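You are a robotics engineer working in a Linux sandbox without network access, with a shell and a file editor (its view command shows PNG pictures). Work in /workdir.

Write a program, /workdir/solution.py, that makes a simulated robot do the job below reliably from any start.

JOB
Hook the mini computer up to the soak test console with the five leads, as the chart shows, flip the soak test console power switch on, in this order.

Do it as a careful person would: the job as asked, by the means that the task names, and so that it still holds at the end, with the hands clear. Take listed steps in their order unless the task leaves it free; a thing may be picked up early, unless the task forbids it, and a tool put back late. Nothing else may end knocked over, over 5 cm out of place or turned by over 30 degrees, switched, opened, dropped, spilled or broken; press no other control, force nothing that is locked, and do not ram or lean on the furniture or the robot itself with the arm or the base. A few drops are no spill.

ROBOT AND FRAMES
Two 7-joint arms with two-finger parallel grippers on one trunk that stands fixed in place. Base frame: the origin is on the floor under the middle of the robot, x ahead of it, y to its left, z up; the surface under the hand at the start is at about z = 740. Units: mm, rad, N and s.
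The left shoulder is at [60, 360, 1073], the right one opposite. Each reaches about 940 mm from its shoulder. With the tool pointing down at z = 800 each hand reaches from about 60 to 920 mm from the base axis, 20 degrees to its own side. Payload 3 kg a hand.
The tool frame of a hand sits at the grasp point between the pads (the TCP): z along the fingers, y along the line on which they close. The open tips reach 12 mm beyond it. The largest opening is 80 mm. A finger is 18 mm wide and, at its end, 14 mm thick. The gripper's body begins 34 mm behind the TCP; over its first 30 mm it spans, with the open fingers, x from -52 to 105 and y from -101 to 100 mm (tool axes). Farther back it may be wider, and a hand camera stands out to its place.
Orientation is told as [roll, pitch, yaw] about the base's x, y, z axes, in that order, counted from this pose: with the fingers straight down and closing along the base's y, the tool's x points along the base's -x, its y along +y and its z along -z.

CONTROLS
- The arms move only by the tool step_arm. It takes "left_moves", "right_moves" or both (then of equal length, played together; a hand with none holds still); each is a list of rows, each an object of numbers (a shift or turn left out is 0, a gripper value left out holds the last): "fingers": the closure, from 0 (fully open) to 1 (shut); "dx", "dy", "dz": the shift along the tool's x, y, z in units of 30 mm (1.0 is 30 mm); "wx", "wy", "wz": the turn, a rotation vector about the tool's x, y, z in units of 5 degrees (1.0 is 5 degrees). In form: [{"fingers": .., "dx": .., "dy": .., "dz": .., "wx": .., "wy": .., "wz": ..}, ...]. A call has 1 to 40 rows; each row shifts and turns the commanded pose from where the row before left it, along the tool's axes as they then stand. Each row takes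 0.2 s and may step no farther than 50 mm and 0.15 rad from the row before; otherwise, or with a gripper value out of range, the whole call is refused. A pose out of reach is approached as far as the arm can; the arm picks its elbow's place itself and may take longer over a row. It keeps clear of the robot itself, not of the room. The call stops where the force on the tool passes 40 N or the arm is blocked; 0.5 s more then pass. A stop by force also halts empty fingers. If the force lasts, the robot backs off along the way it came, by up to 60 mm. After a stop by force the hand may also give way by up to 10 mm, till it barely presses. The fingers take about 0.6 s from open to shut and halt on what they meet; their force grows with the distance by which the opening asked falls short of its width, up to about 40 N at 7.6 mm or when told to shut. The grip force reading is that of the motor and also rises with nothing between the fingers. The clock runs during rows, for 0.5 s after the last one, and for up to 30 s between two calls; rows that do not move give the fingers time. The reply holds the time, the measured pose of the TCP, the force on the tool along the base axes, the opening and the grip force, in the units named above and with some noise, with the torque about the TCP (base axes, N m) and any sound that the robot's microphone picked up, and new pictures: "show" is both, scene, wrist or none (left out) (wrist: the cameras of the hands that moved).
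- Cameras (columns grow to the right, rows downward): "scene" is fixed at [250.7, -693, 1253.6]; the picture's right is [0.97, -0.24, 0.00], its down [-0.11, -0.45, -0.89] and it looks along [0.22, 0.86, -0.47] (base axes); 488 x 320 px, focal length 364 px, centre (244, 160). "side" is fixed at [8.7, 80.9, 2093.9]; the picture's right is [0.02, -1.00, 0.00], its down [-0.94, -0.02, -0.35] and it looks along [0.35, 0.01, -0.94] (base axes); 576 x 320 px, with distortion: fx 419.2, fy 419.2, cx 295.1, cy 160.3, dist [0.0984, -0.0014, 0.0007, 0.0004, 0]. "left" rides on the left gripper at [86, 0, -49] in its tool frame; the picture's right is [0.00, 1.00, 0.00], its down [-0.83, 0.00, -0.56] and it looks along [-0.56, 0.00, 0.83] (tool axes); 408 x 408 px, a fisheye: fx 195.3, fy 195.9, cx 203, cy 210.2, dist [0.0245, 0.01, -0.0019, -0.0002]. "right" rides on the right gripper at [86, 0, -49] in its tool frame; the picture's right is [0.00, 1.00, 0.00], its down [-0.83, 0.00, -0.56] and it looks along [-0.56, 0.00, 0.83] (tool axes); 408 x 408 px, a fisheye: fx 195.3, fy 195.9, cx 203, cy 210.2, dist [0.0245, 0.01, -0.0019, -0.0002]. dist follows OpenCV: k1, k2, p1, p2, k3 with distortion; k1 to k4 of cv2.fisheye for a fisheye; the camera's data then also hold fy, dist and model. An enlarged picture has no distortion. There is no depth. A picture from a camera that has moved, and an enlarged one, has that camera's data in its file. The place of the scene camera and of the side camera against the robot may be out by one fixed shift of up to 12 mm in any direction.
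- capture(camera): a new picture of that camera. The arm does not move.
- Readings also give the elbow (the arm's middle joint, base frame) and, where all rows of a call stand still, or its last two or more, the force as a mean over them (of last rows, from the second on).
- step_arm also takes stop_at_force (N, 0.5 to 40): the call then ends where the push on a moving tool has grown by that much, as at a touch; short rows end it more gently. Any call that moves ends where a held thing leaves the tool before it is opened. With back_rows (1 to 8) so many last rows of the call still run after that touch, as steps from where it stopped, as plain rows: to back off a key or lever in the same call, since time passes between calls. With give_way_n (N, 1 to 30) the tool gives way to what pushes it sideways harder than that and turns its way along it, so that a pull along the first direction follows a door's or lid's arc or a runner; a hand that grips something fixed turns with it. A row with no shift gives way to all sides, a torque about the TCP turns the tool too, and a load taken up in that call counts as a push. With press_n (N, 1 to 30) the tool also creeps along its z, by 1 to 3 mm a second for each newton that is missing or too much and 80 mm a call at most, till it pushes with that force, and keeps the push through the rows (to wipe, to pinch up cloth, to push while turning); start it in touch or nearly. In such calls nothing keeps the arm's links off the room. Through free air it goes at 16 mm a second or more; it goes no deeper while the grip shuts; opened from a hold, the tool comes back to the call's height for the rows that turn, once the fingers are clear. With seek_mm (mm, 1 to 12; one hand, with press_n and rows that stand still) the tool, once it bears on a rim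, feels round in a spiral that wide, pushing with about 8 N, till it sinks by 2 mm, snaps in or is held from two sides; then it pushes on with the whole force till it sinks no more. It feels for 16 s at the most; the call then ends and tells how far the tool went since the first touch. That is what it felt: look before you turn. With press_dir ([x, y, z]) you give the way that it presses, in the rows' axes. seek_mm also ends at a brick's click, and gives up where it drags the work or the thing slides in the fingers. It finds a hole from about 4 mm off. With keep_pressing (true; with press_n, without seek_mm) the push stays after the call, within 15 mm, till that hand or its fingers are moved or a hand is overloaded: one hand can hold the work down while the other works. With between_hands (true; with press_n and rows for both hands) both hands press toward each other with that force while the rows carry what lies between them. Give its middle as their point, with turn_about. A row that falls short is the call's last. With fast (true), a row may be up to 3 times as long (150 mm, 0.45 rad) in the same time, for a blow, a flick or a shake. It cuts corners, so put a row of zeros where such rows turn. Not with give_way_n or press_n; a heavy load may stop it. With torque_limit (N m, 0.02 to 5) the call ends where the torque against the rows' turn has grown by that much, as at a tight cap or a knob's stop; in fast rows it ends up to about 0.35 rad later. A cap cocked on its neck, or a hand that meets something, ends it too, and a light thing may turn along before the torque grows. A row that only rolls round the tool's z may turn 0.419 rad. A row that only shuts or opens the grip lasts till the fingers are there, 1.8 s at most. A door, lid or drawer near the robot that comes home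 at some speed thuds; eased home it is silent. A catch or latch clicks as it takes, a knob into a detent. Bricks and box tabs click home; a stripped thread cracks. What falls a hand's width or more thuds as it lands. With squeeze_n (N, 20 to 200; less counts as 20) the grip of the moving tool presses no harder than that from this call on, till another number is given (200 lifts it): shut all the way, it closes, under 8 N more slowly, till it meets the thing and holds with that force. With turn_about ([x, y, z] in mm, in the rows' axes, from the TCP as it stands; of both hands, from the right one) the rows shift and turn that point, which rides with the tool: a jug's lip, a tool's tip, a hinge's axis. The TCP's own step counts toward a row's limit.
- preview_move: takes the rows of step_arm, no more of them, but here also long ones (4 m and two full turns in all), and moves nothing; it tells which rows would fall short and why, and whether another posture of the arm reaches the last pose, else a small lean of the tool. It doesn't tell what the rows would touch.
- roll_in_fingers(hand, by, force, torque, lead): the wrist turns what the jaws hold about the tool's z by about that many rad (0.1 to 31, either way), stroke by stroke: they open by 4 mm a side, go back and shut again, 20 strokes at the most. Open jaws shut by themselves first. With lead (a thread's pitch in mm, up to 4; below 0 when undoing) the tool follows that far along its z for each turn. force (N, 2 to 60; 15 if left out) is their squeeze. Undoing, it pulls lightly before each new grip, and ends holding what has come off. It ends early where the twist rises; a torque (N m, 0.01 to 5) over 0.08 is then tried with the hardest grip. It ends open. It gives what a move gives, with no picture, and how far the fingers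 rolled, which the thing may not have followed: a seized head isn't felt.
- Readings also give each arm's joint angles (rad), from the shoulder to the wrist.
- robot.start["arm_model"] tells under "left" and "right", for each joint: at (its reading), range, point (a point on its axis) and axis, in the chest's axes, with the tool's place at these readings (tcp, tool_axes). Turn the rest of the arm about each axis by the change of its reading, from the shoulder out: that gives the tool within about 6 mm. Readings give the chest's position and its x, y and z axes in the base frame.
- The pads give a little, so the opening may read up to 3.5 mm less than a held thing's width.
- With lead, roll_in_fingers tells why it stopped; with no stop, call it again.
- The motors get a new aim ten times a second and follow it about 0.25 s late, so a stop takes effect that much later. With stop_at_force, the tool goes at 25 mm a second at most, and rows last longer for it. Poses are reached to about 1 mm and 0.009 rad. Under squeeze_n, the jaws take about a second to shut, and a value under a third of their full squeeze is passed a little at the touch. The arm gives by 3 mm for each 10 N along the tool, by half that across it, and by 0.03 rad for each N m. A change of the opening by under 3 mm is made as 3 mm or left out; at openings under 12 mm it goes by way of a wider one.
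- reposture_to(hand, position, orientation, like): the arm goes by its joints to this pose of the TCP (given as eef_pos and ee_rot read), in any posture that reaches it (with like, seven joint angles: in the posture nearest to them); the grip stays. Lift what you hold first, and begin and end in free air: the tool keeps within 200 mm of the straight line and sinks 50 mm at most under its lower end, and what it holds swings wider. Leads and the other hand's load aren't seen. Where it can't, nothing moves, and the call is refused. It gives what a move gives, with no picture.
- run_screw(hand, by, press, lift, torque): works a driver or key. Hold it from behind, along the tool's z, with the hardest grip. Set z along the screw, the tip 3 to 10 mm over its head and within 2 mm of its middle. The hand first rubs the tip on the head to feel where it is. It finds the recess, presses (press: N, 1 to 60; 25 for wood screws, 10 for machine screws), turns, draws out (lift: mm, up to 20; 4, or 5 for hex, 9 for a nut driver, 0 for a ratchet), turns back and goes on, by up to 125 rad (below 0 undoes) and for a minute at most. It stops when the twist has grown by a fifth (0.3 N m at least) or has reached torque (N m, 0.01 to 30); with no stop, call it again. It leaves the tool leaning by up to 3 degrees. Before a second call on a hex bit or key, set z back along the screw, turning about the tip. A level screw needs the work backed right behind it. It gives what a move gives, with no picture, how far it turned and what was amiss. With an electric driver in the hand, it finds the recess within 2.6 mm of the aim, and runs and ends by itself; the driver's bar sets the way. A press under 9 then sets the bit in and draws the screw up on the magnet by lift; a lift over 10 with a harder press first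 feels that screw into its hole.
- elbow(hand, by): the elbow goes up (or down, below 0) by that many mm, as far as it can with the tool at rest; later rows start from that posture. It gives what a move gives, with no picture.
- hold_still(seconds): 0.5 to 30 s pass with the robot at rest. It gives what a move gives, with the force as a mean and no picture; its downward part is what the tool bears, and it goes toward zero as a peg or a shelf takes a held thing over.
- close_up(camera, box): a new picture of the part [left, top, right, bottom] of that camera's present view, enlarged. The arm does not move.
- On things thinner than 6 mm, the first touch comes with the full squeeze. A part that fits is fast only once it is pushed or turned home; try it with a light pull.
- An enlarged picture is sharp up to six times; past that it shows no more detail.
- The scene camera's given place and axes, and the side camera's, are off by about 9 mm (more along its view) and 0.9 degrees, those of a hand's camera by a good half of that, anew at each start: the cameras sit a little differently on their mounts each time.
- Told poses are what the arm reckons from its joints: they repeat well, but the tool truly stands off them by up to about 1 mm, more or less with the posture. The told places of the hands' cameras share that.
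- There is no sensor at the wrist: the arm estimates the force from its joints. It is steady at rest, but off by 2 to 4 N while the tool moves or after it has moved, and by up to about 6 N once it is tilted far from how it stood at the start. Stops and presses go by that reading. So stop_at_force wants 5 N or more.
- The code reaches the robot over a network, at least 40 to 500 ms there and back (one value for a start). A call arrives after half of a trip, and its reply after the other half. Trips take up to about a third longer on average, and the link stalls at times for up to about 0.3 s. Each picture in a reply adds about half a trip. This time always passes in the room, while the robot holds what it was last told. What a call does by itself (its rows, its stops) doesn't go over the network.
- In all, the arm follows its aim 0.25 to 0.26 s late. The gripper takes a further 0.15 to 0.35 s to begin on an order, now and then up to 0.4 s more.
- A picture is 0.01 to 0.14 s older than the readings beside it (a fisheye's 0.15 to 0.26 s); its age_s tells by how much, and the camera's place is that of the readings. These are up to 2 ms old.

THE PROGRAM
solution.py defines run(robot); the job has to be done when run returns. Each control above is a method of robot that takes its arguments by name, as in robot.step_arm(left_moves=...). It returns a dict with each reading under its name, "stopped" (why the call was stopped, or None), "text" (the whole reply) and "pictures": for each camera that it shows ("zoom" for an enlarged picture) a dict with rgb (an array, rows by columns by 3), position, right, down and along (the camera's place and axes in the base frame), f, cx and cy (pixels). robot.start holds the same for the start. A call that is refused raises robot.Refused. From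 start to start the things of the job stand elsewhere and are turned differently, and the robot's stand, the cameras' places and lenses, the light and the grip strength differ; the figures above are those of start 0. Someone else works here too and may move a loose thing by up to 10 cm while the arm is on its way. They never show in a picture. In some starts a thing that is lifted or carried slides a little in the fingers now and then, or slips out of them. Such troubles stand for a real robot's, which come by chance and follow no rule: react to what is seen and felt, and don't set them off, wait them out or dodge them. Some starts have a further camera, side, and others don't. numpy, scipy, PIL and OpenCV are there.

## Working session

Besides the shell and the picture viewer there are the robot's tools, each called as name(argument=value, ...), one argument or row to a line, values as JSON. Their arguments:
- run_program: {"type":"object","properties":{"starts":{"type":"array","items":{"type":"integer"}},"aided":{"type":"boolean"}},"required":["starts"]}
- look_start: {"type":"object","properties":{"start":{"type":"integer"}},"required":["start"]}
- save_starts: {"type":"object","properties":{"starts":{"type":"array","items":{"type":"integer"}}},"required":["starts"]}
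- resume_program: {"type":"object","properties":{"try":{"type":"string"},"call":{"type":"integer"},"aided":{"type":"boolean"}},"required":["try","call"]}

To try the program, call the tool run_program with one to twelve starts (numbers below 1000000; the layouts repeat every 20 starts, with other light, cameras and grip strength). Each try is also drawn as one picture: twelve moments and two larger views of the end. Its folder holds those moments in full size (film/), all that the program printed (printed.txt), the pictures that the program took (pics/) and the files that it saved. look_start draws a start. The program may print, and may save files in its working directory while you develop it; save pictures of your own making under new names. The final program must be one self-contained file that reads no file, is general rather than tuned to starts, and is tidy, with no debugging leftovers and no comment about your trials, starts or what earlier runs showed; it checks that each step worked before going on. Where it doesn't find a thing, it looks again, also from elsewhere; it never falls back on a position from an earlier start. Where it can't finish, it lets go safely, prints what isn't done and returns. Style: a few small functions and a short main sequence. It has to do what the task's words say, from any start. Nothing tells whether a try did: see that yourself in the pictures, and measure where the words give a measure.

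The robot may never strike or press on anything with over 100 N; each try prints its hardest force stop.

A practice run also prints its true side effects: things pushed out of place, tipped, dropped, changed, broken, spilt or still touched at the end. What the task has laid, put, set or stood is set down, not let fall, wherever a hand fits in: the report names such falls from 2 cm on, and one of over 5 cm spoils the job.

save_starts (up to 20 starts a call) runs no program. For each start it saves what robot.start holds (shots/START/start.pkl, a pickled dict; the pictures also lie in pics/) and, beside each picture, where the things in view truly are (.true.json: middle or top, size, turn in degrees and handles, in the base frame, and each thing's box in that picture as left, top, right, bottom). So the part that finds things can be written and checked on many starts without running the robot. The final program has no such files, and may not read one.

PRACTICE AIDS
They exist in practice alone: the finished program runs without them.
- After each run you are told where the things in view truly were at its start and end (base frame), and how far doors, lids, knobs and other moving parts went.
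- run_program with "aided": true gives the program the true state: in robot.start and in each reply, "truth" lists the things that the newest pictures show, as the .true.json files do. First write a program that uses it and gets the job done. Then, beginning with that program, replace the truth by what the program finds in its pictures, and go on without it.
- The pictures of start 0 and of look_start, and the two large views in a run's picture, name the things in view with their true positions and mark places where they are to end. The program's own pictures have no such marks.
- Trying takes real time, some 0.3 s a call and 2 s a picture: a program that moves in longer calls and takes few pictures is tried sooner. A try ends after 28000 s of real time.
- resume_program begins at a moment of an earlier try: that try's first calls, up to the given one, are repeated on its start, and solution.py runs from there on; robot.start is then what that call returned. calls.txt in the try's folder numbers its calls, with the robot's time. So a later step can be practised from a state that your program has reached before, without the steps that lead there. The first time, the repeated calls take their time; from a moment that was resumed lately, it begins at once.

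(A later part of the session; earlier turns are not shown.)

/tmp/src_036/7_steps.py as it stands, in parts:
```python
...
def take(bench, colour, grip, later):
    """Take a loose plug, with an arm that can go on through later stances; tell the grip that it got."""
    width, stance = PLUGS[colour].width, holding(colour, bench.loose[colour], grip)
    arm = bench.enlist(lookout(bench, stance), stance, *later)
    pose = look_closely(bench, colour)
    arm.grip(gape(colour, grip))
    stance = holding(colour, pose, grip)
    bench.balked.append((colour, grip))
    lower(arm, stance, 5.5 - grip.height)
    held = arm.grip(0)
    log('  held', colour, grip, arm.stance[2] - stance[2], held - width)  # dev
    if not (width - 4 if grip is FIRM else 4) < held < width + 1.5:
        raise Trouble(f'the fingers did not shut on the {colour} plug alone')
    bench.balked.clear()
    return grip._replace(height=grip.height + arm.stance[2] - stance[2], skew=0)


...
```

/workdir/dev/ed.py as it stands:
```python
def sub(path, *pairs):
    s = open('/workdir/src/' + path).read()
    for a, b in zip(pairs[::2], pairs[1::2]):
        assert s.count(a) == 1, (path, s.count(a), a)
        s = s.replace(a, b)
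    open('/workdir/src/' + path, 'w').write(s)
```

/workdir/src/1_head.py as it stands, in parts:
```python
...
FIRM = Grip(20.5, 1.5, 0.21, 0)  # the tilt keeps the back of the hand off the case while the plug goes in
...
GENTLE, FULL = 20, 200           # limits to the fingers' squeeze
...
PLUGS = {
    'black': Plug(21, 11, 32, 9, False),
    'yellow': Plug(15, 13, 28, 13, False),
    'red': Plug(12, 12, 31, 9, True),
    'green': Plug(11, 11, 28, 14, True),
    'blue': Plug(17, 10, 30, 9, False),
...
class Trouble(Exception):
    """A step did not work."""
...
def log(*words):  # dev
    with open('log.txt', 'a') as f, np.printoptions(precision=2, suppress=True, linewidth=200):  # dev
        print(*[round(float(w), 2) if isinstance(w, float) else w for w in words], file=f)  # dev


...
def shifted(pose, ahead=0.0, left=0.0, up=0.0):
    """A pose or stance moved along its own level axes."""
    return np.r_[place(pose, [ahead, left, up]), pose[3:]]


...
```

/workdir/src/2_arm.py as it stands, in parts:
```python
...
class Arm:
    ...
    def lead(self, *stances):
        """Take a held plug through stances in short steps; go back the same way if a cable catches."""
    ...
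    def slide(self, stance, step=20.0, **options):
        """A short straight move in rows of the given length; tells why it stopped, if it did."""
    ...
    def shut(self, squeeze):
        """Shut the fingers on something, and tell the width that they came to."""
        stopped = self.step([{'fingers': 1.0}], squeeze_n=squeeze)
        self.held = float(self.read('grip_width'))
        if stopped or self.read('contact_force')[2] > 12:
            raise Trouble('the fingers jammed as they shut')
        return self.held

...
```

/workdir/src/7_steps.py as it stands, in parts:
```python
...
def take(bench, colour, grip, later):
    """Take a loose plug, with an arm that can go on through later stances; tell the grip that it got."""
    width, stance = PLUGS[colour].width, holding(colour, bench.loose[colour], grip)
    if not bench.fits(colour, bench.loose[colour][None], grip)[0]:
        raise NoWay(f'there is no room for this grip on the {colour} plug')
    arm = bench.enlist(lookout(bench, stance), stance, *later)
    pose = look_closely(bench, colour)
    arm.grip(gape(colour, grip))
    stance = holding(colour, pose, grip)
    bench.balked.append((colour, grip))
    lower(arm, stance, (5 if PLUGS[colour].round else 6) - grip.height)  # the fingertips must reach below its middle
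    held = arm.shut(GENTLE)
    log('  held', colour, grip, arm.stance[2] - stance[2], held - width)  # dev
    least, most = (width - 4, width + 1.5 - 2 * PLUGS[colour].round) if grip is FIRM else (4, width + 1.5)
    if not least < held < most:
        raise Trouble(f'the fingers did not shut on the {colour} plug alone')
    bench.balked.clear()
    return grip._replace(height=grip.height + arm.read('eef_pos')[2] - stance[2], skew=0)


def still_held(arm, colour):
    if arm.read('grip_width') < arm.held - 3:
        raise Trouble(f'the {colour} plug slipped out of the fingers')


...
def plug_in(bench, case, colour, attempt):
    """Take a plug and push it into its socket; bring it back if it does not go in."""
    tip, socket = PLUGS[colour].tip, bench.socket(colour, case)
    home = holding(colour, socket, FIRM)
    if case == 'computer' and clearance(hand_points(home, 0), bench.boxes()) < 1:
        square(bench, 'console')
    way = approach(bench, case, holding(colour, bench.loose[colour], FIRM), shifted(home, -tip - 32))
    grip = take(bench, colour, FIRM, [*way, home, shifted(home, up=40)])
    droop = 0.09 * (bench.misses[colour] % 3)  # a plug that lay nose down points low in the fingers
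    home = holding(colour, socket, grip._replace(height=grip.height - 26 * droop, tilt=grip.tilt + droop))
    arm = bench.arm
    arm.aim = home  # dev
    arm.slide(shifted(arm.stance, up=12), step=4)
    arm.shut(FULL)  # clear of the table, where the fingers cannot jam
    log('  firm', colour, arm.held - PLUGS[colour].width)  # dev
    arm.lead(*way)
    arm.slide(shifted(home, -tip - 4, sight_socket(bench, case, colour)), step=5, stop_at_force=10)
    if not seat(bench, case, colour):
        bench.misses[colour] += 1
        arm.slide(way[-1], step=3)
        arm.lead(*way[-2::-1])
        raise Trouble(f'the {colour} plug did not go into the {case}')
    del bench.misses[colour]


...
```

```bash
cd /workdir; cat src/5_bench.py src/6_plan.py
```

```text
# ---------------------------------------------------------------- the bench

class Bench:
    """The two arms, and what is known of the things on the table."""

    def __init__(self, robot):
        left, right = self.arms = Arm(robot, 'left'), Arm(robot, 'right')
        left.other, right.other = right, left
        self.arm = left       # the one at work
        self.shunned = None   # the one that has just failed
        self.setbacks = 0
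        self.cases = {}       # the poses of their first sockets
        self.seated = set()   # (colour, case)
        self.sight = None     # the latest survey
        self.edge = {}        # for each case, how far before it the table is known to reach
        self.loose = {}       # the poses of the plugs that it shows, by colour
        self.grips = {}       # the light grips that they can be taken with
        self.balked = []      # (colour, grip) that failed since the last step that worked
        self.misses = Counter()  # how often each lead has missed its socket
        self.ajar = None      # the colour of a plug that sticks in its socket without being home

    def socket(self, colour, case):
        """Pose of the socket that the chart gives to a lead."""
        return shifted(self.cases[case], left=-SOCKETS[case][CHART[colour][case]].along)

    def waiting(self, case):
        """The leads still to be plugged into a case, in their order."""
        return [colour for colour in ORDER[case] if (colour, case) not in self.seated]

    def boxes(self):
        return [(pose, *np.array(CASES[case])) for case, pose in self.cases.items()]

    def solids(self):
        """The cases, the plugs in them and the rocker."""
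        plugs = [(self.socket(*plug), np.array([-48, -9, -42]), np.array([0, 9, 4])) for plug in self.seated]
        return self.boxes() + plugs + [(self.cases['console'], SWITCH - [12, 10, 12], SWITCH + [18, 10, 2])]

    def neighbours(self, colour):
        """The other loose plugs, and the sleeves behind them."""
        others = [(other, pose) for other, pose in self.loose.items() if other != colour]
        return ([(pose, *extent(other)) for other, pose in others]
                + [(shifted(pose, -PLUGS[other].body), *SLEEVE) for other, pose in others])

    def obstacles(self):
        """What a swinging arm keeps off: also the table with the leads, and the chart behind the cases."""
        return self.solids() + [(np.zeros(4), np.full(3, -2000), np.array([2000, 2000, TABLE + 25])),
                                (self.cases['console'], np.array([200, -600, 0]), np.array([500, 700, 330]))]

    def room(self, stances, opening):
        """How far a hand keeps from the cases and the plugs in them on its way through stances."""
        way = [stances[0]] + route(stances, 15, 0.15)
        return clearance(np.vstack([hand_points(stance, opening) for stance in way]), self.solids())

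    def fits(self, colour, poses, grip):
        """For each pose of a plug, whether a hand can take it there with a grip."""
        hand = place(poses, hand_points(holding(colour, np.zeros(4), grip), gape(colour, grip)))
        return (clearance(hand, self.solids()) > 3) & (clearance(hand, self.neighbours(colour)) > 0.5)

    def enlist(self, *stances):
        """Park one arm and send the other, the one that has more room for all these stances, to the first."""
        offers = []
        for arm in sorted(self.arms, key=lambda arm: arm is not self.arm):
            goals, slack = arm.postures(*stances)
            if len(goals):
                offers.append((min(slack.max(), 0.3) + 0.1 * (arm is self.arm) - (arm is self.shunned), arm, goals))
                log('  offer', arm.side, slack.max())  # dev
                if offers[-1][0] > 0.3:
                    break
        if not offers:
            raise NoWay('neither arm reaches there')
        _, self.arm, goals = max(offers, key=lambda offer: offer[0])
        self.arm.other.park(self.obstacles())
        self.arm.swing(self.obstacles(), stances[0], goals)
        return self.arm


def extent(colour):
    """Lowest and highest corner of a plug, from its pose."""
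    plug = PLUGS[colour]
    return np.array([[-plug.body, -plug.width / 2, -plug.height / 2], [plug.tip / 2, plug.width / 2, plug.height / 2]])


def find_case(bench, arm, case):
    """Find a case roughly from where a hand stands high above it, or else from other places at that height."""
    start = arm.stance
    arm.open_wide()
    for aside in (0, 50, -50):
        arm.slide(shifted(start, -abs(aside), aside))
        pose, score = (spot_computer if case == 'computer' else spot_console)(arm.look())
        log('SPOT', case, pose, score)  # dev
        if score > 0.25:
            bench.cases[case] = pose
            return
    raise Trouble(f'the {case} is not seen')


def calibrate(bench, arm, case):
    """Find how the hand's camera truly sits, from its view of the pads against the bare table."""
    bench.arm = arm
    for beyond in (145, 190, 240):
        end = CASES[case][SIDE[case] > 0][1]
        stance = np.r_[place(bench.cases[case], [-10, end + SIDE[case] * beyond, 50]), 0, -0.35]
        arm.swing(bench.obstacles(), stance, arm.postures(stance)[0])
        opening = arm.grip(36)
        view = arm.look(stance[:3] + lattice([-9, 9], [-36, 36], [-6, 12]) @ tool_axes(stance).T)
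        shift, score = fit_eye(view, arm.measured(), opening)
        log('EYE', arm.side, shift, score)  # dev
        if score > 0.3:
            arm.eye[:3] = shift
            return arm.park(bench.obstacles())
    raise Trouble(f'the {arm.side} camera does not see its fingers')


def overlook(bench, case, left=0):
    """Bring a hand, open, to where it sees a case's panel and the table before it."""
    stance = np.r_[place(bench.cases[case], [-103, left - 100 + 40 * SIDE[case], 200]), 0, -0.2]
    arm = bench.arm if np.linalg.norm((bench.arm.stance - stance) * [1, 1, 1, 500, 500]) < 25 else bench.enlist(stance)
    arm.open_wide()
    return arm


def read_panel(bench, case, view):
    """Bring a case's pose and the plugs in it up to date by a view of its panel; tell whether that shows it."""
    sight = Sight(view, [])
    filled = {colour: SOCKETS[case][CHART[colour][case]] for colour, where in bench.seated if where == case}
    free = [socket for socket in SOCKETS[case].values() if socket not in filled.values()]
    pose, score = fit_panel(view, bench.cases[case], 50, free,
                            [(socket, PLUGS[colour], sight.shows[colour]) for colour, socket in filled.items()])
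    log('PANEL', case, pose, 'moved', local(bench.cases[case], pose[:3]), score, bench.arm.side)  # dev
    if score < 0.35:
        return False
    bench.cases[case] = pose
    bench.ajar = None
    for colour, plug in PLUGS.items():
        top = place(bench.socket(colour, case), lattice([-26, -20, -14], [-3, 0, 3], [plug.height / 2]))[None]
        shows, hidden = sight.at(colour, top).mean(), sight.at('hidden', top).mean()
        log('  seated' if colour in filled else '  empty', colour, float(shows), float(hidden))  # dev
        if colour in filled and shows + hidden < 0.25:
            bench.seated.remove((colour, case))
        elif colour not in filled and shows > 0.6:
            bench.ajar = colour
    return True


def find_panel(bench, case):
    """Look at a case's panel; if it is not where it was, look for the case from higher up."""
    for ahead in (0, 40, -40):
        view = overlook(bench, case).look(place(bench.cases[case], lattice([-45, 10], [45, -240], [0])))
        if read_panel(bench, case, view):
            return
        find_case(bench, bench.enlist(np.r_[place(bench.cases[case], [ahead, -100, 320]), 0, 0]), case)
    raise Trouble(f'the sockets of the {case} are not found')


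def survey(bench, case):
    """Look at a case and find the loose plugs that belong to it, from other places too if one is missing."""
    find_panel(bench, case)
    bench.loose, pose, side = {}, bench.cases[case], SIDE[case]
    scores = dict.fromkeys(bench.waiting(case), 0.25)
    for left in (0, 130 * side, -160 * side):
        missing = [colour for colour, score in scores.items() if score < 0.4]
        if not missing:
            break
        middle = left - 100 + 40 * side
        area = pose, (-265, middle - 250), (50, middle + 250)
        view = overlook(bench, case, left).look(place(pose, lattice([-250, 0], [middle - 230, middle + 230], [-40])))
        sight = Sight(view, bench.boxes())
        bench.sight = bench.sight if left else sight
        for colour in missing:
            found = sight.plugs(colour, area, 1.2 * side)
            log('  seen', colour, *[np.r_[local(pose, plug[:3])[:2], plug[3], score] for plug, score in found], truly(view, colour, found[0][0]))  # dev
            if case == 'computer':  # the lead's other end may be in view, too
                found = [(plug, score) for plug, score in found if np.sin(plug[3]) > -0.5 or local(pose, plug[:3])[1] > -265]
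                found = sorted((item for item in found if item[1] > 0.7 * found[0][1]), key=lambda item: -item[0][1])
            if found and found[0][1] > scores[colour]:
                bench.loose[colour], scores[colour] = found[0]
    bench.edge.setdefault(case, max([150] + [-local(pose, plug[:3])[0] for plug in bench.loose.values()]))


def truly(view, colour, pose):  # dev
    found = [shifted(np.r_[t['centre'], np.radians(t['yaw'] + 90)], t['size'][2] / 2 - PLUGS[colour].tip) for t in view.truth or [] if t['name'].startswith(colour) and 'plug' in t['name']]  # dev
    return min([np.r_[local(pose, t[:3]), (t[3] - pose[3] + np.pi) % (2 * np.pi) - np.pi] for t in found], key=np.linalg.norm, default=None)  # dev


# ---------------------------------------------------------------- planning

def covered(bench, colour, poses, back, reach=18):
    """For each pose of a plug, how much other leads cover the ground where the fingers come down to take it."""
    edge = PLUGS[colour].width / 2 + np.arange(2, reach, 2)
    return bench.sight.clutter(colour, poses, lattice(np.arange(-9, 10, 3) - back, np.r_[-edge, edge]))


def grips(bench, colour):
    """The light grips that a plug can be taken with where it lies, the best first."""
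    pose, body = bench.loose[colour][None], PLUGS[colour].body
    failed = [grip.back for other, grip in bench.balked if other == colour and grip != FIRM]
    backs = {back: abs(back - 17) / 30 + 2 * covered(bench, colour, pose, back, 7)[0]
             for back in range(-3, body + 5, 5) if all(abs(back - other) > 7 for other in failed)}
    options = (Grip(back, LIGHT.height - 2 * abs(tilt), tilt, skew)
               for back, tilt, skew in product(backs, (0, 0.17, -0.3, 0.33, 0.45, -0.55), (0, 0.3, -0.3, 0.55, -0.55))
               if min(tilt * (back + 5 - body), tilt * (back - 5)) < 1.7)  # the fingers' low edge is beside the body
    return sorted((grip for grip in options if bench.fits(colour, pose, grip)[0]),
                  key=lambda grip: backs[grip.back] + abs(grip.tilt) + 1.5 * abs(grip.skew))


def cramped(bench, colour):
    """Whether a plug lies too close to a case to be taken squarely."""
    return all(bench.room([holding(colour, bench.loose[colour], grip)], gape(colour, grip)) < 3 for grip in (LIGHT, FIRM))


def stroke(bench, case, colour):
    """How far out a plug has to come for the hand to fit between it and the cases."""
    plug, out = bench.loose[colour], place(bench.cases[case] * [0, 0, 0, 1], [-1, 0, 0])
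    for length in range(30, 150, 5):
        if bench.room([holding(colour, plug + np.r_[out, 0] * (length - 5), LIGHT)], 30) > 3:
            break
    return length


def lane(bench, case, colour):
    """The ground that raking a plug out sweeps."""
    points = local(bench.cases[case], place(bench.loose[colour], [[PLUGS[colour].tip, 0, 0], [-60, 0, 0]]))
    return (bench.cases[case], points.min(0) - [stroke(bench, case, colour) + 40, 8, 50],
            points.max(0) + [0, 8, 50])


def corridor(bench, case, colour, reach=40):
    """The ground that a lead's cable comes to lie on when it is plugged in, so far toward the other case."""
    socket = bench.socket(colour, case)
    out = min(local(socket, bench.loose.get(colour, socket)[:3])[0], -120)
    right, left = sorted(SIDE[case] * np.array([-reach, 20]))
    return socket, np.array([out - 15, right, -99]), np.array([0, left, 0])


def inside(colour, poses, zones, margin=0):
    """For each pose of a plug, whether it comes within a margin of one of the zones."""
    return np.zeros(len(poses), bool) | (clearance(place(poses, brick(*extent(colour))), zones) < margin)


def way_cost(bench, case, colour, poses, anchor):
    """What speaks against drawing a plug to each pose: the distance, slack in its cable, and leads on the way."""
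    now, points = bench.loose[colour], poses[:, :3]
    distance = np.linalg.norm(points - now[:3], axis=1)
    slack = np.maximum(np.linalg.norm(now[:3] - anchor) - np.linalg.norm(points - anchor, axis=1), 0)
    outward = max(np.cos(now[3] - bench.cases[case][3]), 0)  # slack that way pushes cables off the table
    swept = np.concatenate([np.linspace(anchor, now[:3] + share * (points - now[:3]), 14, axis=1)[:, 3:-3]
                            for share in (0.3, 0.6, 1)], axis=1)
    path = np.linspace(place(now, [-12, 0, 0]), place(poses, [-12, 0, 0]), 80, axis=1)
    hanging = sum(bench.sight.at(other, path) for other in HUES if (other, case) in bench.seated)
    hanging = hanging * (local(bench.cases[case], path)[..., 0] > -160)
    near = np.outer(distance, np.linspace(0, 1, 80)) < 45  # such a cable may lie on this lead and catch the fingers
    return (distance + (3 + 12 * outward ** 2) * slack + 200 * (clearance(swept, bench.neighbours(colour)) < 5)
            + (hanging * (150 + 1000 * near)).max(1))


def ground_cost(bench, case, colour, poses):
    """What speaks against a plug lying at each pose: other leads there, ground needed later, and its lead's length."""
    earlier = bench.waiting(case)[:bench.waiting(case).index(colour)]
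    zones = [corridor(bench, case, other) for other in earlier]
    zones += [lane(bench, case, other) for other in bench.loose if other != colour and cramped(bench, other)]
    under = bench.sight.clutter(colour, poses, brick(*extent(colour))[:, :2])
    cost = (2000 * (covered(bench, colour, poses, FIRM.back) + under) + 3 * np.maximum(300 - poses[:, 0], 0)
            + 1300 * inside(colour, poses, zones) + 300 * inside(colour, poses, zones, 8)
            + 250 * inside(colour, poses, [corridor(bench, case, other, 300) for other in earlier])
            + 400 * inside(colour, poses, bench.neighbours(colour), 22))
    if case == 'console':
        other_end = place(bench.socket(colour, 'computer'), [-42, 0, 0])
        cost += 100 * np.maximum(np.linalg.norm(place(poses, [-45, 0, 0]) - other_end, axis=1) - 380, 0)
    return cost


def spots(bench, case, colour, least):
    """Poses, so far off at least, that a plug can be drawn to and taken from again: the best first."""
    now, cable = bench.loose[colour], bench.sight.cable(colour, bench.loose[colour])
    anchor = cable[-1] - [0, SIDE[case] * 8 * (25 - len(cable)), 0]  # the cable swings about it
    points = lattice(np.arange(-min(bench.edge[case], 210), -50, 5), np.arange(*GROUND[case], 8), [0])
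    points = place(np.r_[bench.cases[case][:2], now[2], bench.cases[case][3]], points)
    points = points[np.linalg.norm(points - now[:3], axis=1) > least]
    poses = np.c_[points, np.arctan2(*(points - anchor)[:, 1::-1].T)]
    cost = way_cost(bench, case, colour, poses, anchor) + ground_cost(bench, case, colour, poses)
    order, grip = np.argsort(cost)[:700], FIRM if colour == bench.waiting(case)[0] else LIGHT
    for shift in (0, 6):
        order = order[bench.fits(colour, poses[order] + [shift, 0, 0, 0], grip)]
    for turn in (-0.2, 0.2):  # its cable may turn it when it is let go
        cost[order] += 60 * ~bench.fits(colour, poses[order] + [3, 0, 0, turn], grip)
    order = order[np.argsort(cost[order])]
    log('  spot costs', cost[order][:60:12])  # dev
    return poses[order]


def carry(bench, case, colour, start, goal):
    """Stances that lead a held plug from one stance to another, far enough out to turn the hand.

    A plug that points at the case goes along it first, and high, so that its cable pushes nothing off the table.
    """
    pose, corners = bench.cases[case], [start, goal]
    outward = -np.r_[np.cos(pose[3]), np.sin(pose[3]), 0, 0, 0]
    if np.cos(bench.loose[colour][3] - pose[3]) > 0.7:
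        along = 0.4 * start + 0.6 * goal
        along -= outward * max((along - start) @ outward, 0)
        corners = [shifted(stance, up=33) for stance in (start, along, goal)]
    for out in range(35, 200, 10):
        way = [start, *[stance + outward * max(out + local(pose, stance[:3])[0], 0) for stance in corners], goal]
        if bench.room(way, 20) > min(bench.room([start], 20), bench.room([goal], 20), 9) - 1:
            break
    return [b for a, b in zip(way, way[1:]) if np.linalg.norm(b - a) > 0.01]


def approach(bench, case, start, goal):
    """Stances that lead a held plug to its socket: close along the panel, so that its cable bows out least."""
    pose = bench.cases[case]
    start, above = (np.r_[stance[:2], goal[2] + 25, stance[3:]] for stance in (start, goal))  # the hand is over the cases
    return [start, shifted(above, left=0.7 * local(goal, start[:3])[1]), above, goal]


def lookout(bench, stance):
    """The stance above a low one from which a hand, wide open, looks at what it is to take."""
    for up in (62, 80, 105):
        if bench.room([shifted(stance, up=up)], 80) > 8:
            break
    return shifted(stance, up=up)


def rakes(bench, case, colour):
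    """Ways to rake a plug out, the best first: where the fingers come down, how far they go, and whether to the table."""
    pose, plug, needed, found = bench.cases[case], PLUGS[colour], stroke(bench, case, colour), []
    body = local(pose, place(bench.loose[colour], brick(*extent(colour))))
    cable = local(pose, bench.sight.cable(colour, bench.loose[colour]))
    lead = np.vstack([body, cable + [2, 0, 0]])
    middle = local(pose, place(bench.loose[colour], [-plug.body / 2 - 3, 0, 0]))
    places = [(0, middle)] + [(6 + 8 * count, spot) for count, spot in enumerate(cable) if count > 1]
    for (behind, spot), margin in product(places, (11, 5)):
        edge = lead[abs(lead[:, 1] - spot[1]) < 16, 0].max() + margin
        point = place(pose, [edge, spot[1], -41 if behind else -37.5])
        covered = bench.sight.clutter(colour, np.r_[point[:2], TABLE + plug.height / 2, pose[3]][None],
                                      lattice([0, 3, 6], np.arange(-14, 15, 4)))[0]
        length = min(needed + margin + 0.5 * max(behind - 25, 0), max(edge + 135, 35))
        for awkward, turn, tilt in (0, 0, 0.1), (3, 0, 0.25), (8, 0, 0.42), (25, np.pi, -0.5), (35, np.pi, -0.75):
            stance = poking(point, pose[3] + turn, tilt)
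            room = bench.room([shifted(stance, -back * np.cos(turn)) for back in (3, 40)], NARROW)
            if room > 1 and clearance(hand_points(stance, NARROW), bench.neighbours(colour)) > 1:
                cost = behind + awkward + 200 * covered * bool(behind) + 6 * max(6 - room, 0) - 3 * margin
                found.append((cost, stance, length * np.cos(turn), bool(behind)))
    return [option[1:] for option in sorted(found, key=lambda option: option[0])]


def shoves(bench, colour):
    """Ways to push a plug back by its tip, past the plugs beside it: where the fingers start and end."""
    pose, plug = bench.loose[colour], PLUGS[colour]
    for left, turn, tilt in product((0, 6, -6), (np.pi / 2, -np.pi / 2), (0, 0.3)):
        heading = (pose[3] + turn + np.pi) % (2 * np.pi) - np.pi
        start, end = (poking(place(pose, [plug.tip + ahead, left, 4.5 - plug.height / 2]), heading, tilt)
                      for ahead in (22, -32))
        swept = np.vstack([hand_points(stance, NARROW) for stance in np.linspace(start, end, 8)])
        if clearance(swept, bench.solids()) > 3 and clearance(swept, bench.neighbours(colour)) > 0:
            yield start, end


def choices(bench, case, tried):
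    """Steps that bring the work on, each with its lead, the most urgent first."""
    pose, first = bench.cases[case], bench.waiting(case)[0]
    outermost = sorted(bench.loose, key=lambda colour: local(pose, bench.loose[colour][:3])[0])
    free = [colour for colour in outermost if bench.grips[colour]]

    def clearing(zone, owner):
        return [(move, colour) for colour in free if colour != owner and tried[move, colour] < 4
                and inside(colour, bench.loose[colour][None], [zone])]

    if bench.ajar:
        yield push_on, bench.ajar
    for colour in outermost:
        if cramped(bench, colour) and (colour == first or tried[rake, colour] < 8):
            if colour in free and tried[move, colour] < 2 + tried[rake, colour]:
                yield move, colour
            yield from clearing(lane(bench, case, colour), colour)
            yield rake, colour
    if first in free:
        yield from clearing(corridor(bench, case, first), first)
        log('  covered', first, covered(bench, first, bench.loose[first][None], FIRM.back))  # dev
        if covered(bench, first, bench.loose[first][None], FIRM.back) > 0.03 and tried[stage, first] <= tried[plug_in, first]:
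            yield stage, first
        if tried[plug_in, first] <= 2 * tried[move, first] + 1 and (first, FIRM) not in bench.balked:
            yield plug_in, first
        yield from ((step, first) for step in (move, plug_in))
    if first in bench.loose:
        around = bench.loose[first], *extent(first) + [[-25], [25]]
        crowd = [colour for colour in outermost if inside(colour, bench.loose[colour][None], [around])]
        remedies = [(move, colour) for colour in crowd if colour in free and colour != first]
        remedies += [(shove, colour) for colour in sorted(crowd, key=lambda colour: colour != first)] + [(rake, first)]
        yield from sorted(remedies, key=lambda remedy: tried[remedy] // (1 + (remedy[0] is move)))
```

```bash
cd /workdir; cat src/3_see.py src/4_leads.py; cat dev/ed.py dev/sm.py dev/main_drop.py dev/t_f.py
```

```text
# ---------------------------------------------------------------- seeing

class View:
    """A picture, and where points fall in it."""

    def __init__(self, picture, eye):
        self.picture = picture
        told = np.array([picture['right'], picture['down'], picture['along']]).T
        self.position = picture['position'] + told @ eye[:3]
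        self.axes = told @ Rotation.from_rotvec(eye[3:]).as_matrix()
        self.rgb = np.asarray(picture['rgb'], np.float32)
        self.shade = np.log(cv2.GaussianBlur(self.rgb.mean(2), (0, 0), 0.8) + 8)

    def pixels(self, points):
        lens = self.picture
        x, y, z = np.moveaxis((points - self.position) @ self.axes, -1, 0)
        scale = 1 / np.maximum(z, 1)
        if lens.get('model') == 'fisheye':
            radius = np.hypot(x, y) + 1e-9
            angle = np.arctan2(radius, z)
            scale = angle * np.polyval([*lens['dist'][::-1], 1], angle ** 2) / radius
        return np.stack([lens['f'] * x * scale + lens['cx'], lens.get('fy', lens['f']) * y * scale + lens['cy']], -1)

    def sample(self, image, points):
        """Values of an image of this view at a table of points; NaN outside it."""
        pixels = self.pixels(points).astype(np.float32)
        return cv2.remap(image, pixels, None, cv2.INTER_LINEAR, borderValue=(np.nan,) * 3)

    def contrast(self, points, image=None, most=0.5):
        """How much darker the first half of the points is than the second, pair by pair, for each row."""
        inner, outer = np.split(self.sample(self.shade if image is None else image, points), 2, axis=1)
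        return np.nan_to_num(np.tanh((outer - inner) / most)).mean(1)

    def unhidden(self, points):
        """Whether points lie within the lens's circle and clear of the camera's own fingers."""
        rays = (points - self.position) @ self.axes
        return ~behind_hand(*np.moveaxis(rays, -1, 0)) & (rays[..., 2] > 0.47 * np.linalg.norm(rays, axis=-1))


def behind_hand(right, down, along):
    """Whether a hand, wide open, hides what lies this way from its camera."""
    return (down > 0.75 * along) | (down > 0.27 * along) & (abs(right) > 0.3 * along)


def search(score, start, spans, counts, rounds=4):
    """The best of a grid round the start, made finer round by round; and its score."""
    best, spans, counts = np.array(start, float), np.array(spans, float), np.array(counts)
    for _ in range(rounds):
        grid = best + lattice(*[np.linspace(-s, s, n) for s, n in zip(spans, counts)])
        scores = score(grid)
        best = grid[np.argmax(scores)]
        spans, counts = 2.4 * spans / np.maximum(counts - 1, 1), np.minimum(counts, 7)
    return best, scores.max()


def plan_of(view, height, low, high, scale=1.0):
    """The level plane at a height as seen in a view, rows along x: its colours (NaN where unseen) and points."""
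    xs, ys = (np.arange(a, b, 1 / scale) for a, b in zip(low, high))
    points = lattice(xs, ys, [height]).reshape(len(xs), len(ys), 3)
    rgb = view.sample(view.rgb, points)
    rgb[~view.unhidden(points)] = np.nan
    return rgb, points


def find_patch(evidence, points, length, width, rim, headings):
    """Pose and score of the rectangle that best holds the evidence inside and lacks it in a rim round it."""
    pitch = points[1, 0, 0] - points[0, 0, 0]
    reach = np.ceil((np.hypot(length, width) / 2 + 1.5 * rim) / pitch)
    x, y = np.mgrid[-reach:reach + 1, -reach:reach + 1] * pitch
    found = []
    for heading in headings:
        cos, sin = np.cos(heading), np.sin(heading)
        beyond = np.maximum(abs(cos * x + sin * y) - length / 2, abs(cos * y - sin * x) - width / 2)
        inside, around = beyond < 0, (beyond >= 0) & (beyond < rim)
        scores = cv2.filter2D(np.nan_to_num(evidence).astype(np.float32), -1,
                              inside / inside.sum() - around / around.sum(), borderType=cv2.BORDER_CONSTANT)
        best = np.unravel_index(np.argmax(scores), scores.shape)
        found.append((np.r_[points[best], heading], scores[best]))
    return max(found, key=lambda item: item[1])


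def outline(length, width, offsets, disc=False):
    """Points just inside a rectangle's or disc's edge, followed by their partners just outside."""
    if disc:
        angles = np.arange(16) * np.pi / 8
        normals = np.c_[np.cos(angles), np.sin(angles)]
        edge = normals * length / 2
    else:
        share = 0.8 * np.linspace(-1, 1, 6)
        edge = np.vstack([lattice([-1, 1], share), lattice([-1, 1], share)[:, ::-1]])
        normals = edge * (abs(edge) == 1)
        edge = edge * [length / 2, width / 2]
    return np.vstack([edge + side * offset * normals for side in (-1, 1) for offset in offsets])


def pairs(*parts):
    """Several such sets of partners as one."""
    return np.vstack([np.split(part, 2)[side] for side in (0, 1) for part in parts])


def spot_computer(view):
    """Rough pose of the computer's first socket, from its black top with the yellow sticker."""
    low, high = np.array(CASES['computer'], float)
    rgb, points = plan_of(view, SOCKET_HEIGHT + high[2], (350, -100), (950, 700), 0.5)
    blue = rgb[..., 2] / np.nanpercentile(rgb[..., 2], 70)
    dark = np.clip(2 - 4 * blue, 0, 1) + (rgb[..., 2] < 0.75 * rgb[..., 1])
    top, _ = find_patch(np.minimum(dark, 1), points, *(high - low)[:2], 12, np.radians(np.arange(-30, 31, 3)))
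    edge = np.insert(outline(*(high - low)[:2], (3, 6, 10)), 2, 0, axis=1)
    top, score = search(lambda tops: view.contrast(place(tops, edge)), top, (24, 24, 0, 0.1), (13, 13, 1, 9), 3)
    return shifted(top, *-(low + high)[:2] / 2, -high[2]), score


def redness(rgb):
    return np.clip(3 * (rgb[..., 0] - rgb[..., 1:].max(-1)) / (rgb[..., 0] + 30), 0, 1)


def spot_console(view):
    """Rough pose of the console's first socket, from its red rocker, which is wider than any plug."""
    rgb, points = plan_of(view, SOCKET_HEIGHT + SWITCH[2], (400, -400), (800, 150))
    rocker, score = find_patch(redness(rgb), points, 34, 22, 6, [0])
    return shifted(rocker, *-SWITCH), score


def pad_edges(opening, offsets):
    """Partner points inside and outside the dark finger pads' edges, in the tool frame."""
    near, far = opening / 2, opening / 2 + 9.45
    edges = [(lattice([9], [far], np.linspace(-4, 9, 8)), [0, 1, 0]),
             (lattice([8], np.linspace(near + 1, far - 2, 6), [10]), [0, 0, 1.3]),
             (lattice([-9], np.linspace(near + 1, far - 3, 4), [-6]), [-2, 0, 0])]
    return np.vstack([(edge + side * offset * np.array(normal)) * [1, finger, 1] for side in (-1, 1)
                      for offset in offsets for edge, normal in edges for finger in (-1, 1)])


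def fit_eye(view, stance, opening):
    """How far the camera sits off its told place, from where it sees the pads; and the score."""
    def score(shifts, offsets):
        pads = stance[:3] + pad_edges(opening, offsets) @ tool_axes(stance).T
        return view.contrast(pads - (shifts @ view.axes.T)[:, None], most=1.0)

    rough, _ = search(lambda shifts: score(shifts, (0.7, 1.5)), (0, 0, 0), (14, 16, 16), (21, 25, 17), 2)
    return search(lambda shifts: score(shifts, (0.2, 0.4)), rough, (1.5, 1.5, 3), (11, 11, 13))


def socket_edges(sockets, offsets):
    """Partner points inside and outside sockets, from the panel's first socket."""
    return pairs(*[np.insert(outline(s.width, s.height, offsets, s.round) - [s.along, 0], 0, 0, axis=1)
                   for s in sockets])


def fit_panel(view, pose, reach, free, filled=()):
    """Pose and score of a panel within reach (mm) of a pose, by its free sockets and the plugs in the filled ones.

    A filled one is given as the socket, its plug, and how much of that plug's colour the pixels show.
    """
    middle = np.array([0, np.mean([socket.along for socket in free + [item[0] for item in filled]]), 0])

    def score(poses, offsets):
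        total = len(free) * view.contrast(place(poses, socket_edges(free, offsets) + middle))
        for socket, plug, shows in filled:
            edge = outline(plug.body + 7, plug.width, (2,)) - [plug.body / 2, socket.along]
            total += view.contrast(place(poses, np.insert(edge, 2, 0, axis=1) + middle), -shows, 1.0)
        return total / (len(free) + len(filled))

    count = int(reach) // 2 * 2 + 1
    rough, _ = search(lambda poses: score(poses, (1.8,)), shifted(pose, *-middle),
                      (reach / 2, reach, 0, reach / 400), (count // 2 + 1, count, 1, 9), 2)
    best, quality = search(lambda poses: score(poses, (0.4, 0.9)), rough, (3.5, 1, 3, 0.012), (15, 5, 13, 5))
    log('  fit z', best[2])  # dev
    best[2] = SOCKET_HEIGHT
    return shifted(best, *middle), quality


def relative_to_table(rgb, hidden):
    """The colours of a picture as shares of those of the bare table nearby."""
    shares = rgb / np.percentile(rgb[hidden == hidden.min()], 78, axis=0)
    bare = np.float32(~hidden & (shares.max(2) > 0.4) & (np.ptp(shares, axis=2) < 0.22))[::4, ::4, None].repeat(3, 2)
    nearby = (cv2.blur(bare * rgb[::4, ::4], (31, 31)) + 0.1) / (cv2.blur(bare, (31, 31)) + 0.001)
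    table = cv2.medianBlur(np.where(bare, rgb[::4, ::4], nearby).astype(np.uint8), 31)
    return cv2.GaussianBlur(rgb, (0, 0), 0.6) / (cv2.resize(table, hidden.shape) + 1.0)


class Sight:
    """The leads in a view: how much of each one's colour the pixels show."""

    def __init__(self, view, solids):
        self.view = view
        size = len(view.rgb)
        rows, columns = np.mgrid[:size, :size]
        hidden = np.uint8(behind_hand(columns - view.picture['cx'], rows - view.picture['cy'], view.picture['f']))
        for pose, low, high in solids:
            points = place(pose, brick(low - [2, 3, 0], high + 3))
            points = points[(points - view.position) @ view.axes[:, 2] > 30]
            if len(points):
                cv2.fillConvexPoly(hidden, cv2.convexHull(view.pixels(points).astype(np.int32)), 1)
        ratio = relative_to_table(view.rgb, hidden > 0)
        tint = ratio - ratio.mean(2, keepdims=True)
        hues = np.array([hue - np.mean(hue) for hue in HUES.values()])
        strength = np.linalg.norm(hues, axis=1)
        along = tint @ hues.T / strength
        scale = view.picture['f'] / (view.position[2] - TABLE)
        deep = cv2.erode(hidden, np.ones((int(20 * scale),) * 2))
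        shares = along / strength * (along >= along.max(2, keepdims=True)) * (1 - deep[..., None])
        shares = np.clip(shares / np.clip(0.7 * np.percentile(shares, 99.93, axis=(0, 1)), 0.38, 0.7) - 0.1, 0, 1)
        pale = np.clip(2 - 5 * np.linalg.norm(tint, axis=2) / (ratio.mean(2) + 0.15), 0, 1)
        dark = np.clip(2 - 2.8 * ratio.max(2), 0, 1) * pale * (1 - hidden)
        shows = dict(zip(HUES, np.moveaxis(shares, 2, 0)), hidden=hidden,
                     black=cv2.morphologyEx(dark, cv2.MORPH_TOPHAT, np.ones((int(36 * scale),) * 2)))
        self.shows = {name: image.astype(np.float32) for name, image in shows.items()}

    def at(self, colour, points):
        """How much of a colour is seen at a table of points."""
        return np.nan_to_num(self.view.sample(self.shows[colour], points), nan=colour == 'hidden')

    def rays(self, colour, poses, start, turns):
        """For each pose and turn, how much of a colour lies on a short ray from a point ahead of the pose."""
        rays = np.c_[np.cos(turns), np.sin(turns), 0 * turns][:, None] * np.arange(4, 21, 4)[:, None] + [start, 0, -2]
        return self.at(colour, place(poses, rays.reshape(-1, 3))).reshape(-1, len(turns), 5).mean(2)

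    def match(self, colour, middles):
        """How well a plug's body, with its middle at each pose, fills its outline and has a cable behind it."""
        plug, fan = PLUGS[colour], np.linspace(-0.45, 0.45, 7)
        edge = outline(plug.body, plug.width, (0.6, 1.6, 3))
        rise = plug.height * (0.25 if plug.round else 0.45)
        seen = np.min([self.at(colour, place(middles, np.insert(edge, 2, z, axis=1))) for z in (-rise, rise)], axis=0)
        rear, front, right, left = np.subtract(*np.split(seen, 2, axis=1)).reshape(-1, 3, 4, 6).mean((1, 3)).T
        behind = self.rays(colour, middles, -plug.body / 2 - 3, np.pi + fan).max(1)
        ahead = self.rays(colour, middles, plug.body / 2 + 3, fan).max(1)
        return 0.5 * np.minimum(left, right) + 0.1 * (left + right + rear + behind - ahead) + 0.2 * front

    def plugs(self, colour, area, heading):
        """Poses and scores of the best likenesses of a plug in an area (pose, low, high), given its likely heading."""
        def rate(middles):
            return self.match(colour, middles) - 0.12 * np.maximum(0.5 - np.cos(middles[:, 3] - heading), 0)

        plug, (pose, low, high) = PLUGS[colour], area
        spots = place(pose, lattice(np.arange(low[0], high[0], 3), np.arange(low[1], high[1], 3), [0]))
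        spots[:, 2] = TABLE + plug.height / 2
        fill = self.at(colour, spots[:, None] + lattice([-4, 0, 4], [-4, 0, 4], [0])).mean(1)
        middles = lattice(np.argsort(-fill)[:250], np.arange(24) * np.pi / 12)
        middles = np.c_[spots[middles[:, 0].astype(int)], middles[:, 1]]
        scores, found = rate(middles), []
        while len(found) < 3 and len(scores):
            middle, score = search(rate, middles[np.argmax(scores)], (3, 3, 0, 0.25), (7, 7, 1, 7), 3)
            middle[3] = (middle[3] + np.pi) % (2 * np.pi) - np.pi
            found.append((shifted(middle, plug.body / 2), score))
            elsewhere = np.linalg.norm((middles - middle)[:, :2], axis=1) > 25
            middles, scores = middles[elsewhere], scores[elsewhere]
        return sorted(found, key=lambda item: -item[1])

    def cable(self, colour, plug):
        """Points along the cable behind a plug, as far as it can be followed."""
        poses, fan = [shifted(plug, -PLUGS[colour].body - 6)], np.linspace(-0.6, 0.6, 13)
        seen = 1
        while len(poses) < min(seen + 4, 25):
            scores = self.rays(colour, poses[-1][None], 0, np.pi + fan)[0] - 0.1 * abs(fan)
            poses.append(shifted(poses[-1] + [0, 0, 0, fan[np.argmax(scores)]], -8))
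            seen = len(poses) if scores.max() > 0.12 else seen
        return np.array(poses)[:seen, :3]

    def clutter(self, colour, poses, ground):
        """For each pose of a plug, the share of some ground (x and y from it) that other leads cover or that is unseen."""
        points = place(poses, np.insert(ground, 2, 2 - PLUGS[colour].height / 2, axis=1))
        return np.max([self.at(other, points) for other in self.shows if other != colour], axis=0).mean(1)


def sub(path, *pairs):
    s = open('/workdir/src/' + path).read()
    for a, b in zip(pairs[::2], pairs[1::2]):
        assert s.count(a) == 1, (path, s.count(a), a)
        s = s.replace(a, b)
    open('/workdir/src/' + path, 'w').write(s)
# sm.py runprefix : one line of steps per try + anomalies
import sys,glob,re,numpy as np
def nums(s): return [float(x) for x in re.findall(r'-?\d+\.?\d*(?:e-?\d+)?',s)]
for d in sorted(glob.glob(f'/workdir/runs/{sys.argv[1]}*')):
    out=[];pic=0;notes=[]
    for l in open(d+'/log.txt'):
        l=re.sub(' +',' ',l).replace('np.float64','').strip(); w=l.split()
        if not w: continue
        if w[0]=='pic': pic=w[1]
        elif w[0]=='STEP': out.append(('|' if w[3]=='console' and w[1]!='square' and not any('|' in o for o in out) else '')+{'square':'Q','shove':'V','push_on':'O'}.get(w[1],w[1][0].upper())+w[2][:3])
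        elif w[0]=='TROUBLE': out.append('!'); notes.append(f'{pic}:{l[8:110]}')
        elif w[0]=='REFUSED': notes.append(f'{pic}:refused')
        elif w[0]=='SEEK': out.append('~')
        elif w[0]=='END': out.append('END '+w[1])
        elif w[0]=='EYE' and nums(l)[-1]<0.5: notes.append(l)
        elif w[0]=='PANEL' and (nums(l)[-1]<0.45 or int(pic)>5 and max(map(abs,nums(l)[4:7]))>28): notes.append(f'{pic}:panel {nums(l)[4:]}')
        elif w[0]=='seated' and sum(nums(l))<0.6: notes.append(f'{pic}:{l}')
        elif w[0]=='hover':
            n=nums(l)
            if n[4]<0.5 or len(n)>8 and (abs(n[5])>4 or abs(n[6])>4 or abs(n[8])>0.12): notes.append(f'{pic}:{l}')
        elif w[0]=='seen':
            n=nums(l)
            if n[3]<0.45 or len(n)>15 and (np.hypot(*n[12:14])>10 or abs(n[15])>0.3): notes.append(f'{pic}:seen {w[1]} {n[:4]} {n[12:14]}')
        elif w[0]=='socket':
            n=nums(l)
            if n[3]<0.5 or len(n)>6 and (abs(n[4])>4 or abs(n[6])>2): notes.append(f'{pic}:{l}')
        elif w[0]=='SWITCH': out.append('sw')
        if w[0] in 'lr' and ('pop' in l or 'thud' in l): notes.append(f'{pic}:'+l[l.index('[\'heard'):])
    print(d.split('/')[-1],' '.join(out)[:520], out[-1] if len(' '.join(out))>520 else '')
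    for n in notes[:int(sys.argv[2]) if len(sys.argv)>2 else 12]: print('    ',n[:130])

_travel, _chance, _dropped = Arm.lead, None, set()


def travel(arm, *stances):
    """Dev only: let some plugs fall on their way to the socket."""
    frame = sys._getframe(1)
    if frame.f_code.co_name == 'plug_in' and arm.held:
        key = frame.f_locals['colour'], frame.f_locals['case']
        if key not in _dropped:
            _dropped.add(key)
            if _chance.random() < 0.4:
                way = route([arm.stance, *stances])
                k = len(way) - int(min(_chance.integers(0, 4), len(way) - 1))
                _travel(arm, *way[:k])
                log('DROP', key, k, len(way))
                arm.grip(arm.held + 8)
                raise Trouble('dropped on purpose')
    _travel(arm, *stances)


Arm.lead = travel
_run = run


def run(robot):
    global _chance
    _chance = np.random.default_rng(int(abs(robot.start['left_eef_pos'][0] * 10 + robot.start['right_eef_pos'][1] * 1000)))
    _run(robot)
import sys,glob,re
for d in sorted(sum([glob.glob(f'/workdir/runs/{a}*') for a in sys.argv[2:]],[])):
    step='';last='';pic=0
    for l in open(d+'/log.txt'):
        w=l.split()
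        if not w: continue
        if w[0]=='STEP': step=' '.join(w[1:4])
        if w[0]=='pic': pic=w[1]
        if w[0] in 'lr':
            m=re.search(r'limit at (\d+\.?\d*)',l)
            if m and float(m.group(1))>float(sys.argv[1]): print(d.split('/')[-1],pic,step,'after',last,m.group(1),re.sub(' +',' ',l)[8:110])
        else: last=w[0]
```

```bash
cd /workdir; cat > /tmp/e.py <<'EOF'
import sys; sys.path.insert(0,'dev')
from ed import sub
sub('7_steps.py',
"""    least, most = (width - 4, width + 1.5 - 2 * PLUGS[colour].round) if grip is FIRM else (4, width + 1.5)
    if not least < held < most:
""",
"""    if not (width - 4 if grip is FIRM else 4) < held < width + 1.5:
""",
"""    arm.slide(shifted(arm.stance, up=12), step=4)
    arm.shut(FULL)  # clear of the table, where the fingers cannot jam
    log('  firm', colour, arm.held - PLUGS[colour].width)  # dev
    arm.lead(*way)
""",
"""    tighten(arm, colour)
    arm.lead(*way)
""",
"""def still_held(arm, colour):
""",
'''def tighten(arm, colour):
    """Lift a plug clear of the table, where the fingers could jam, and hold it with the whole squeeze."""
    arm.slide(shifted(arm.stance, up=12), step=4)
    excess = arm.shut(FULL) - PLUGS[colour].width
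    log('  firm', colour, excess)  # dev
    if not -4 < excess < (-0.5 if PLUGS[colour].round else 1.5):
        raise Trouble(f'the {colour} plug does not sit squarely in the fingers')


def still_held(arm, colour):
''')
EOF
python /tmp/e.py && bash dev/build.sh && cp -r src /tmp/src_053
```

```text
(no output)
```

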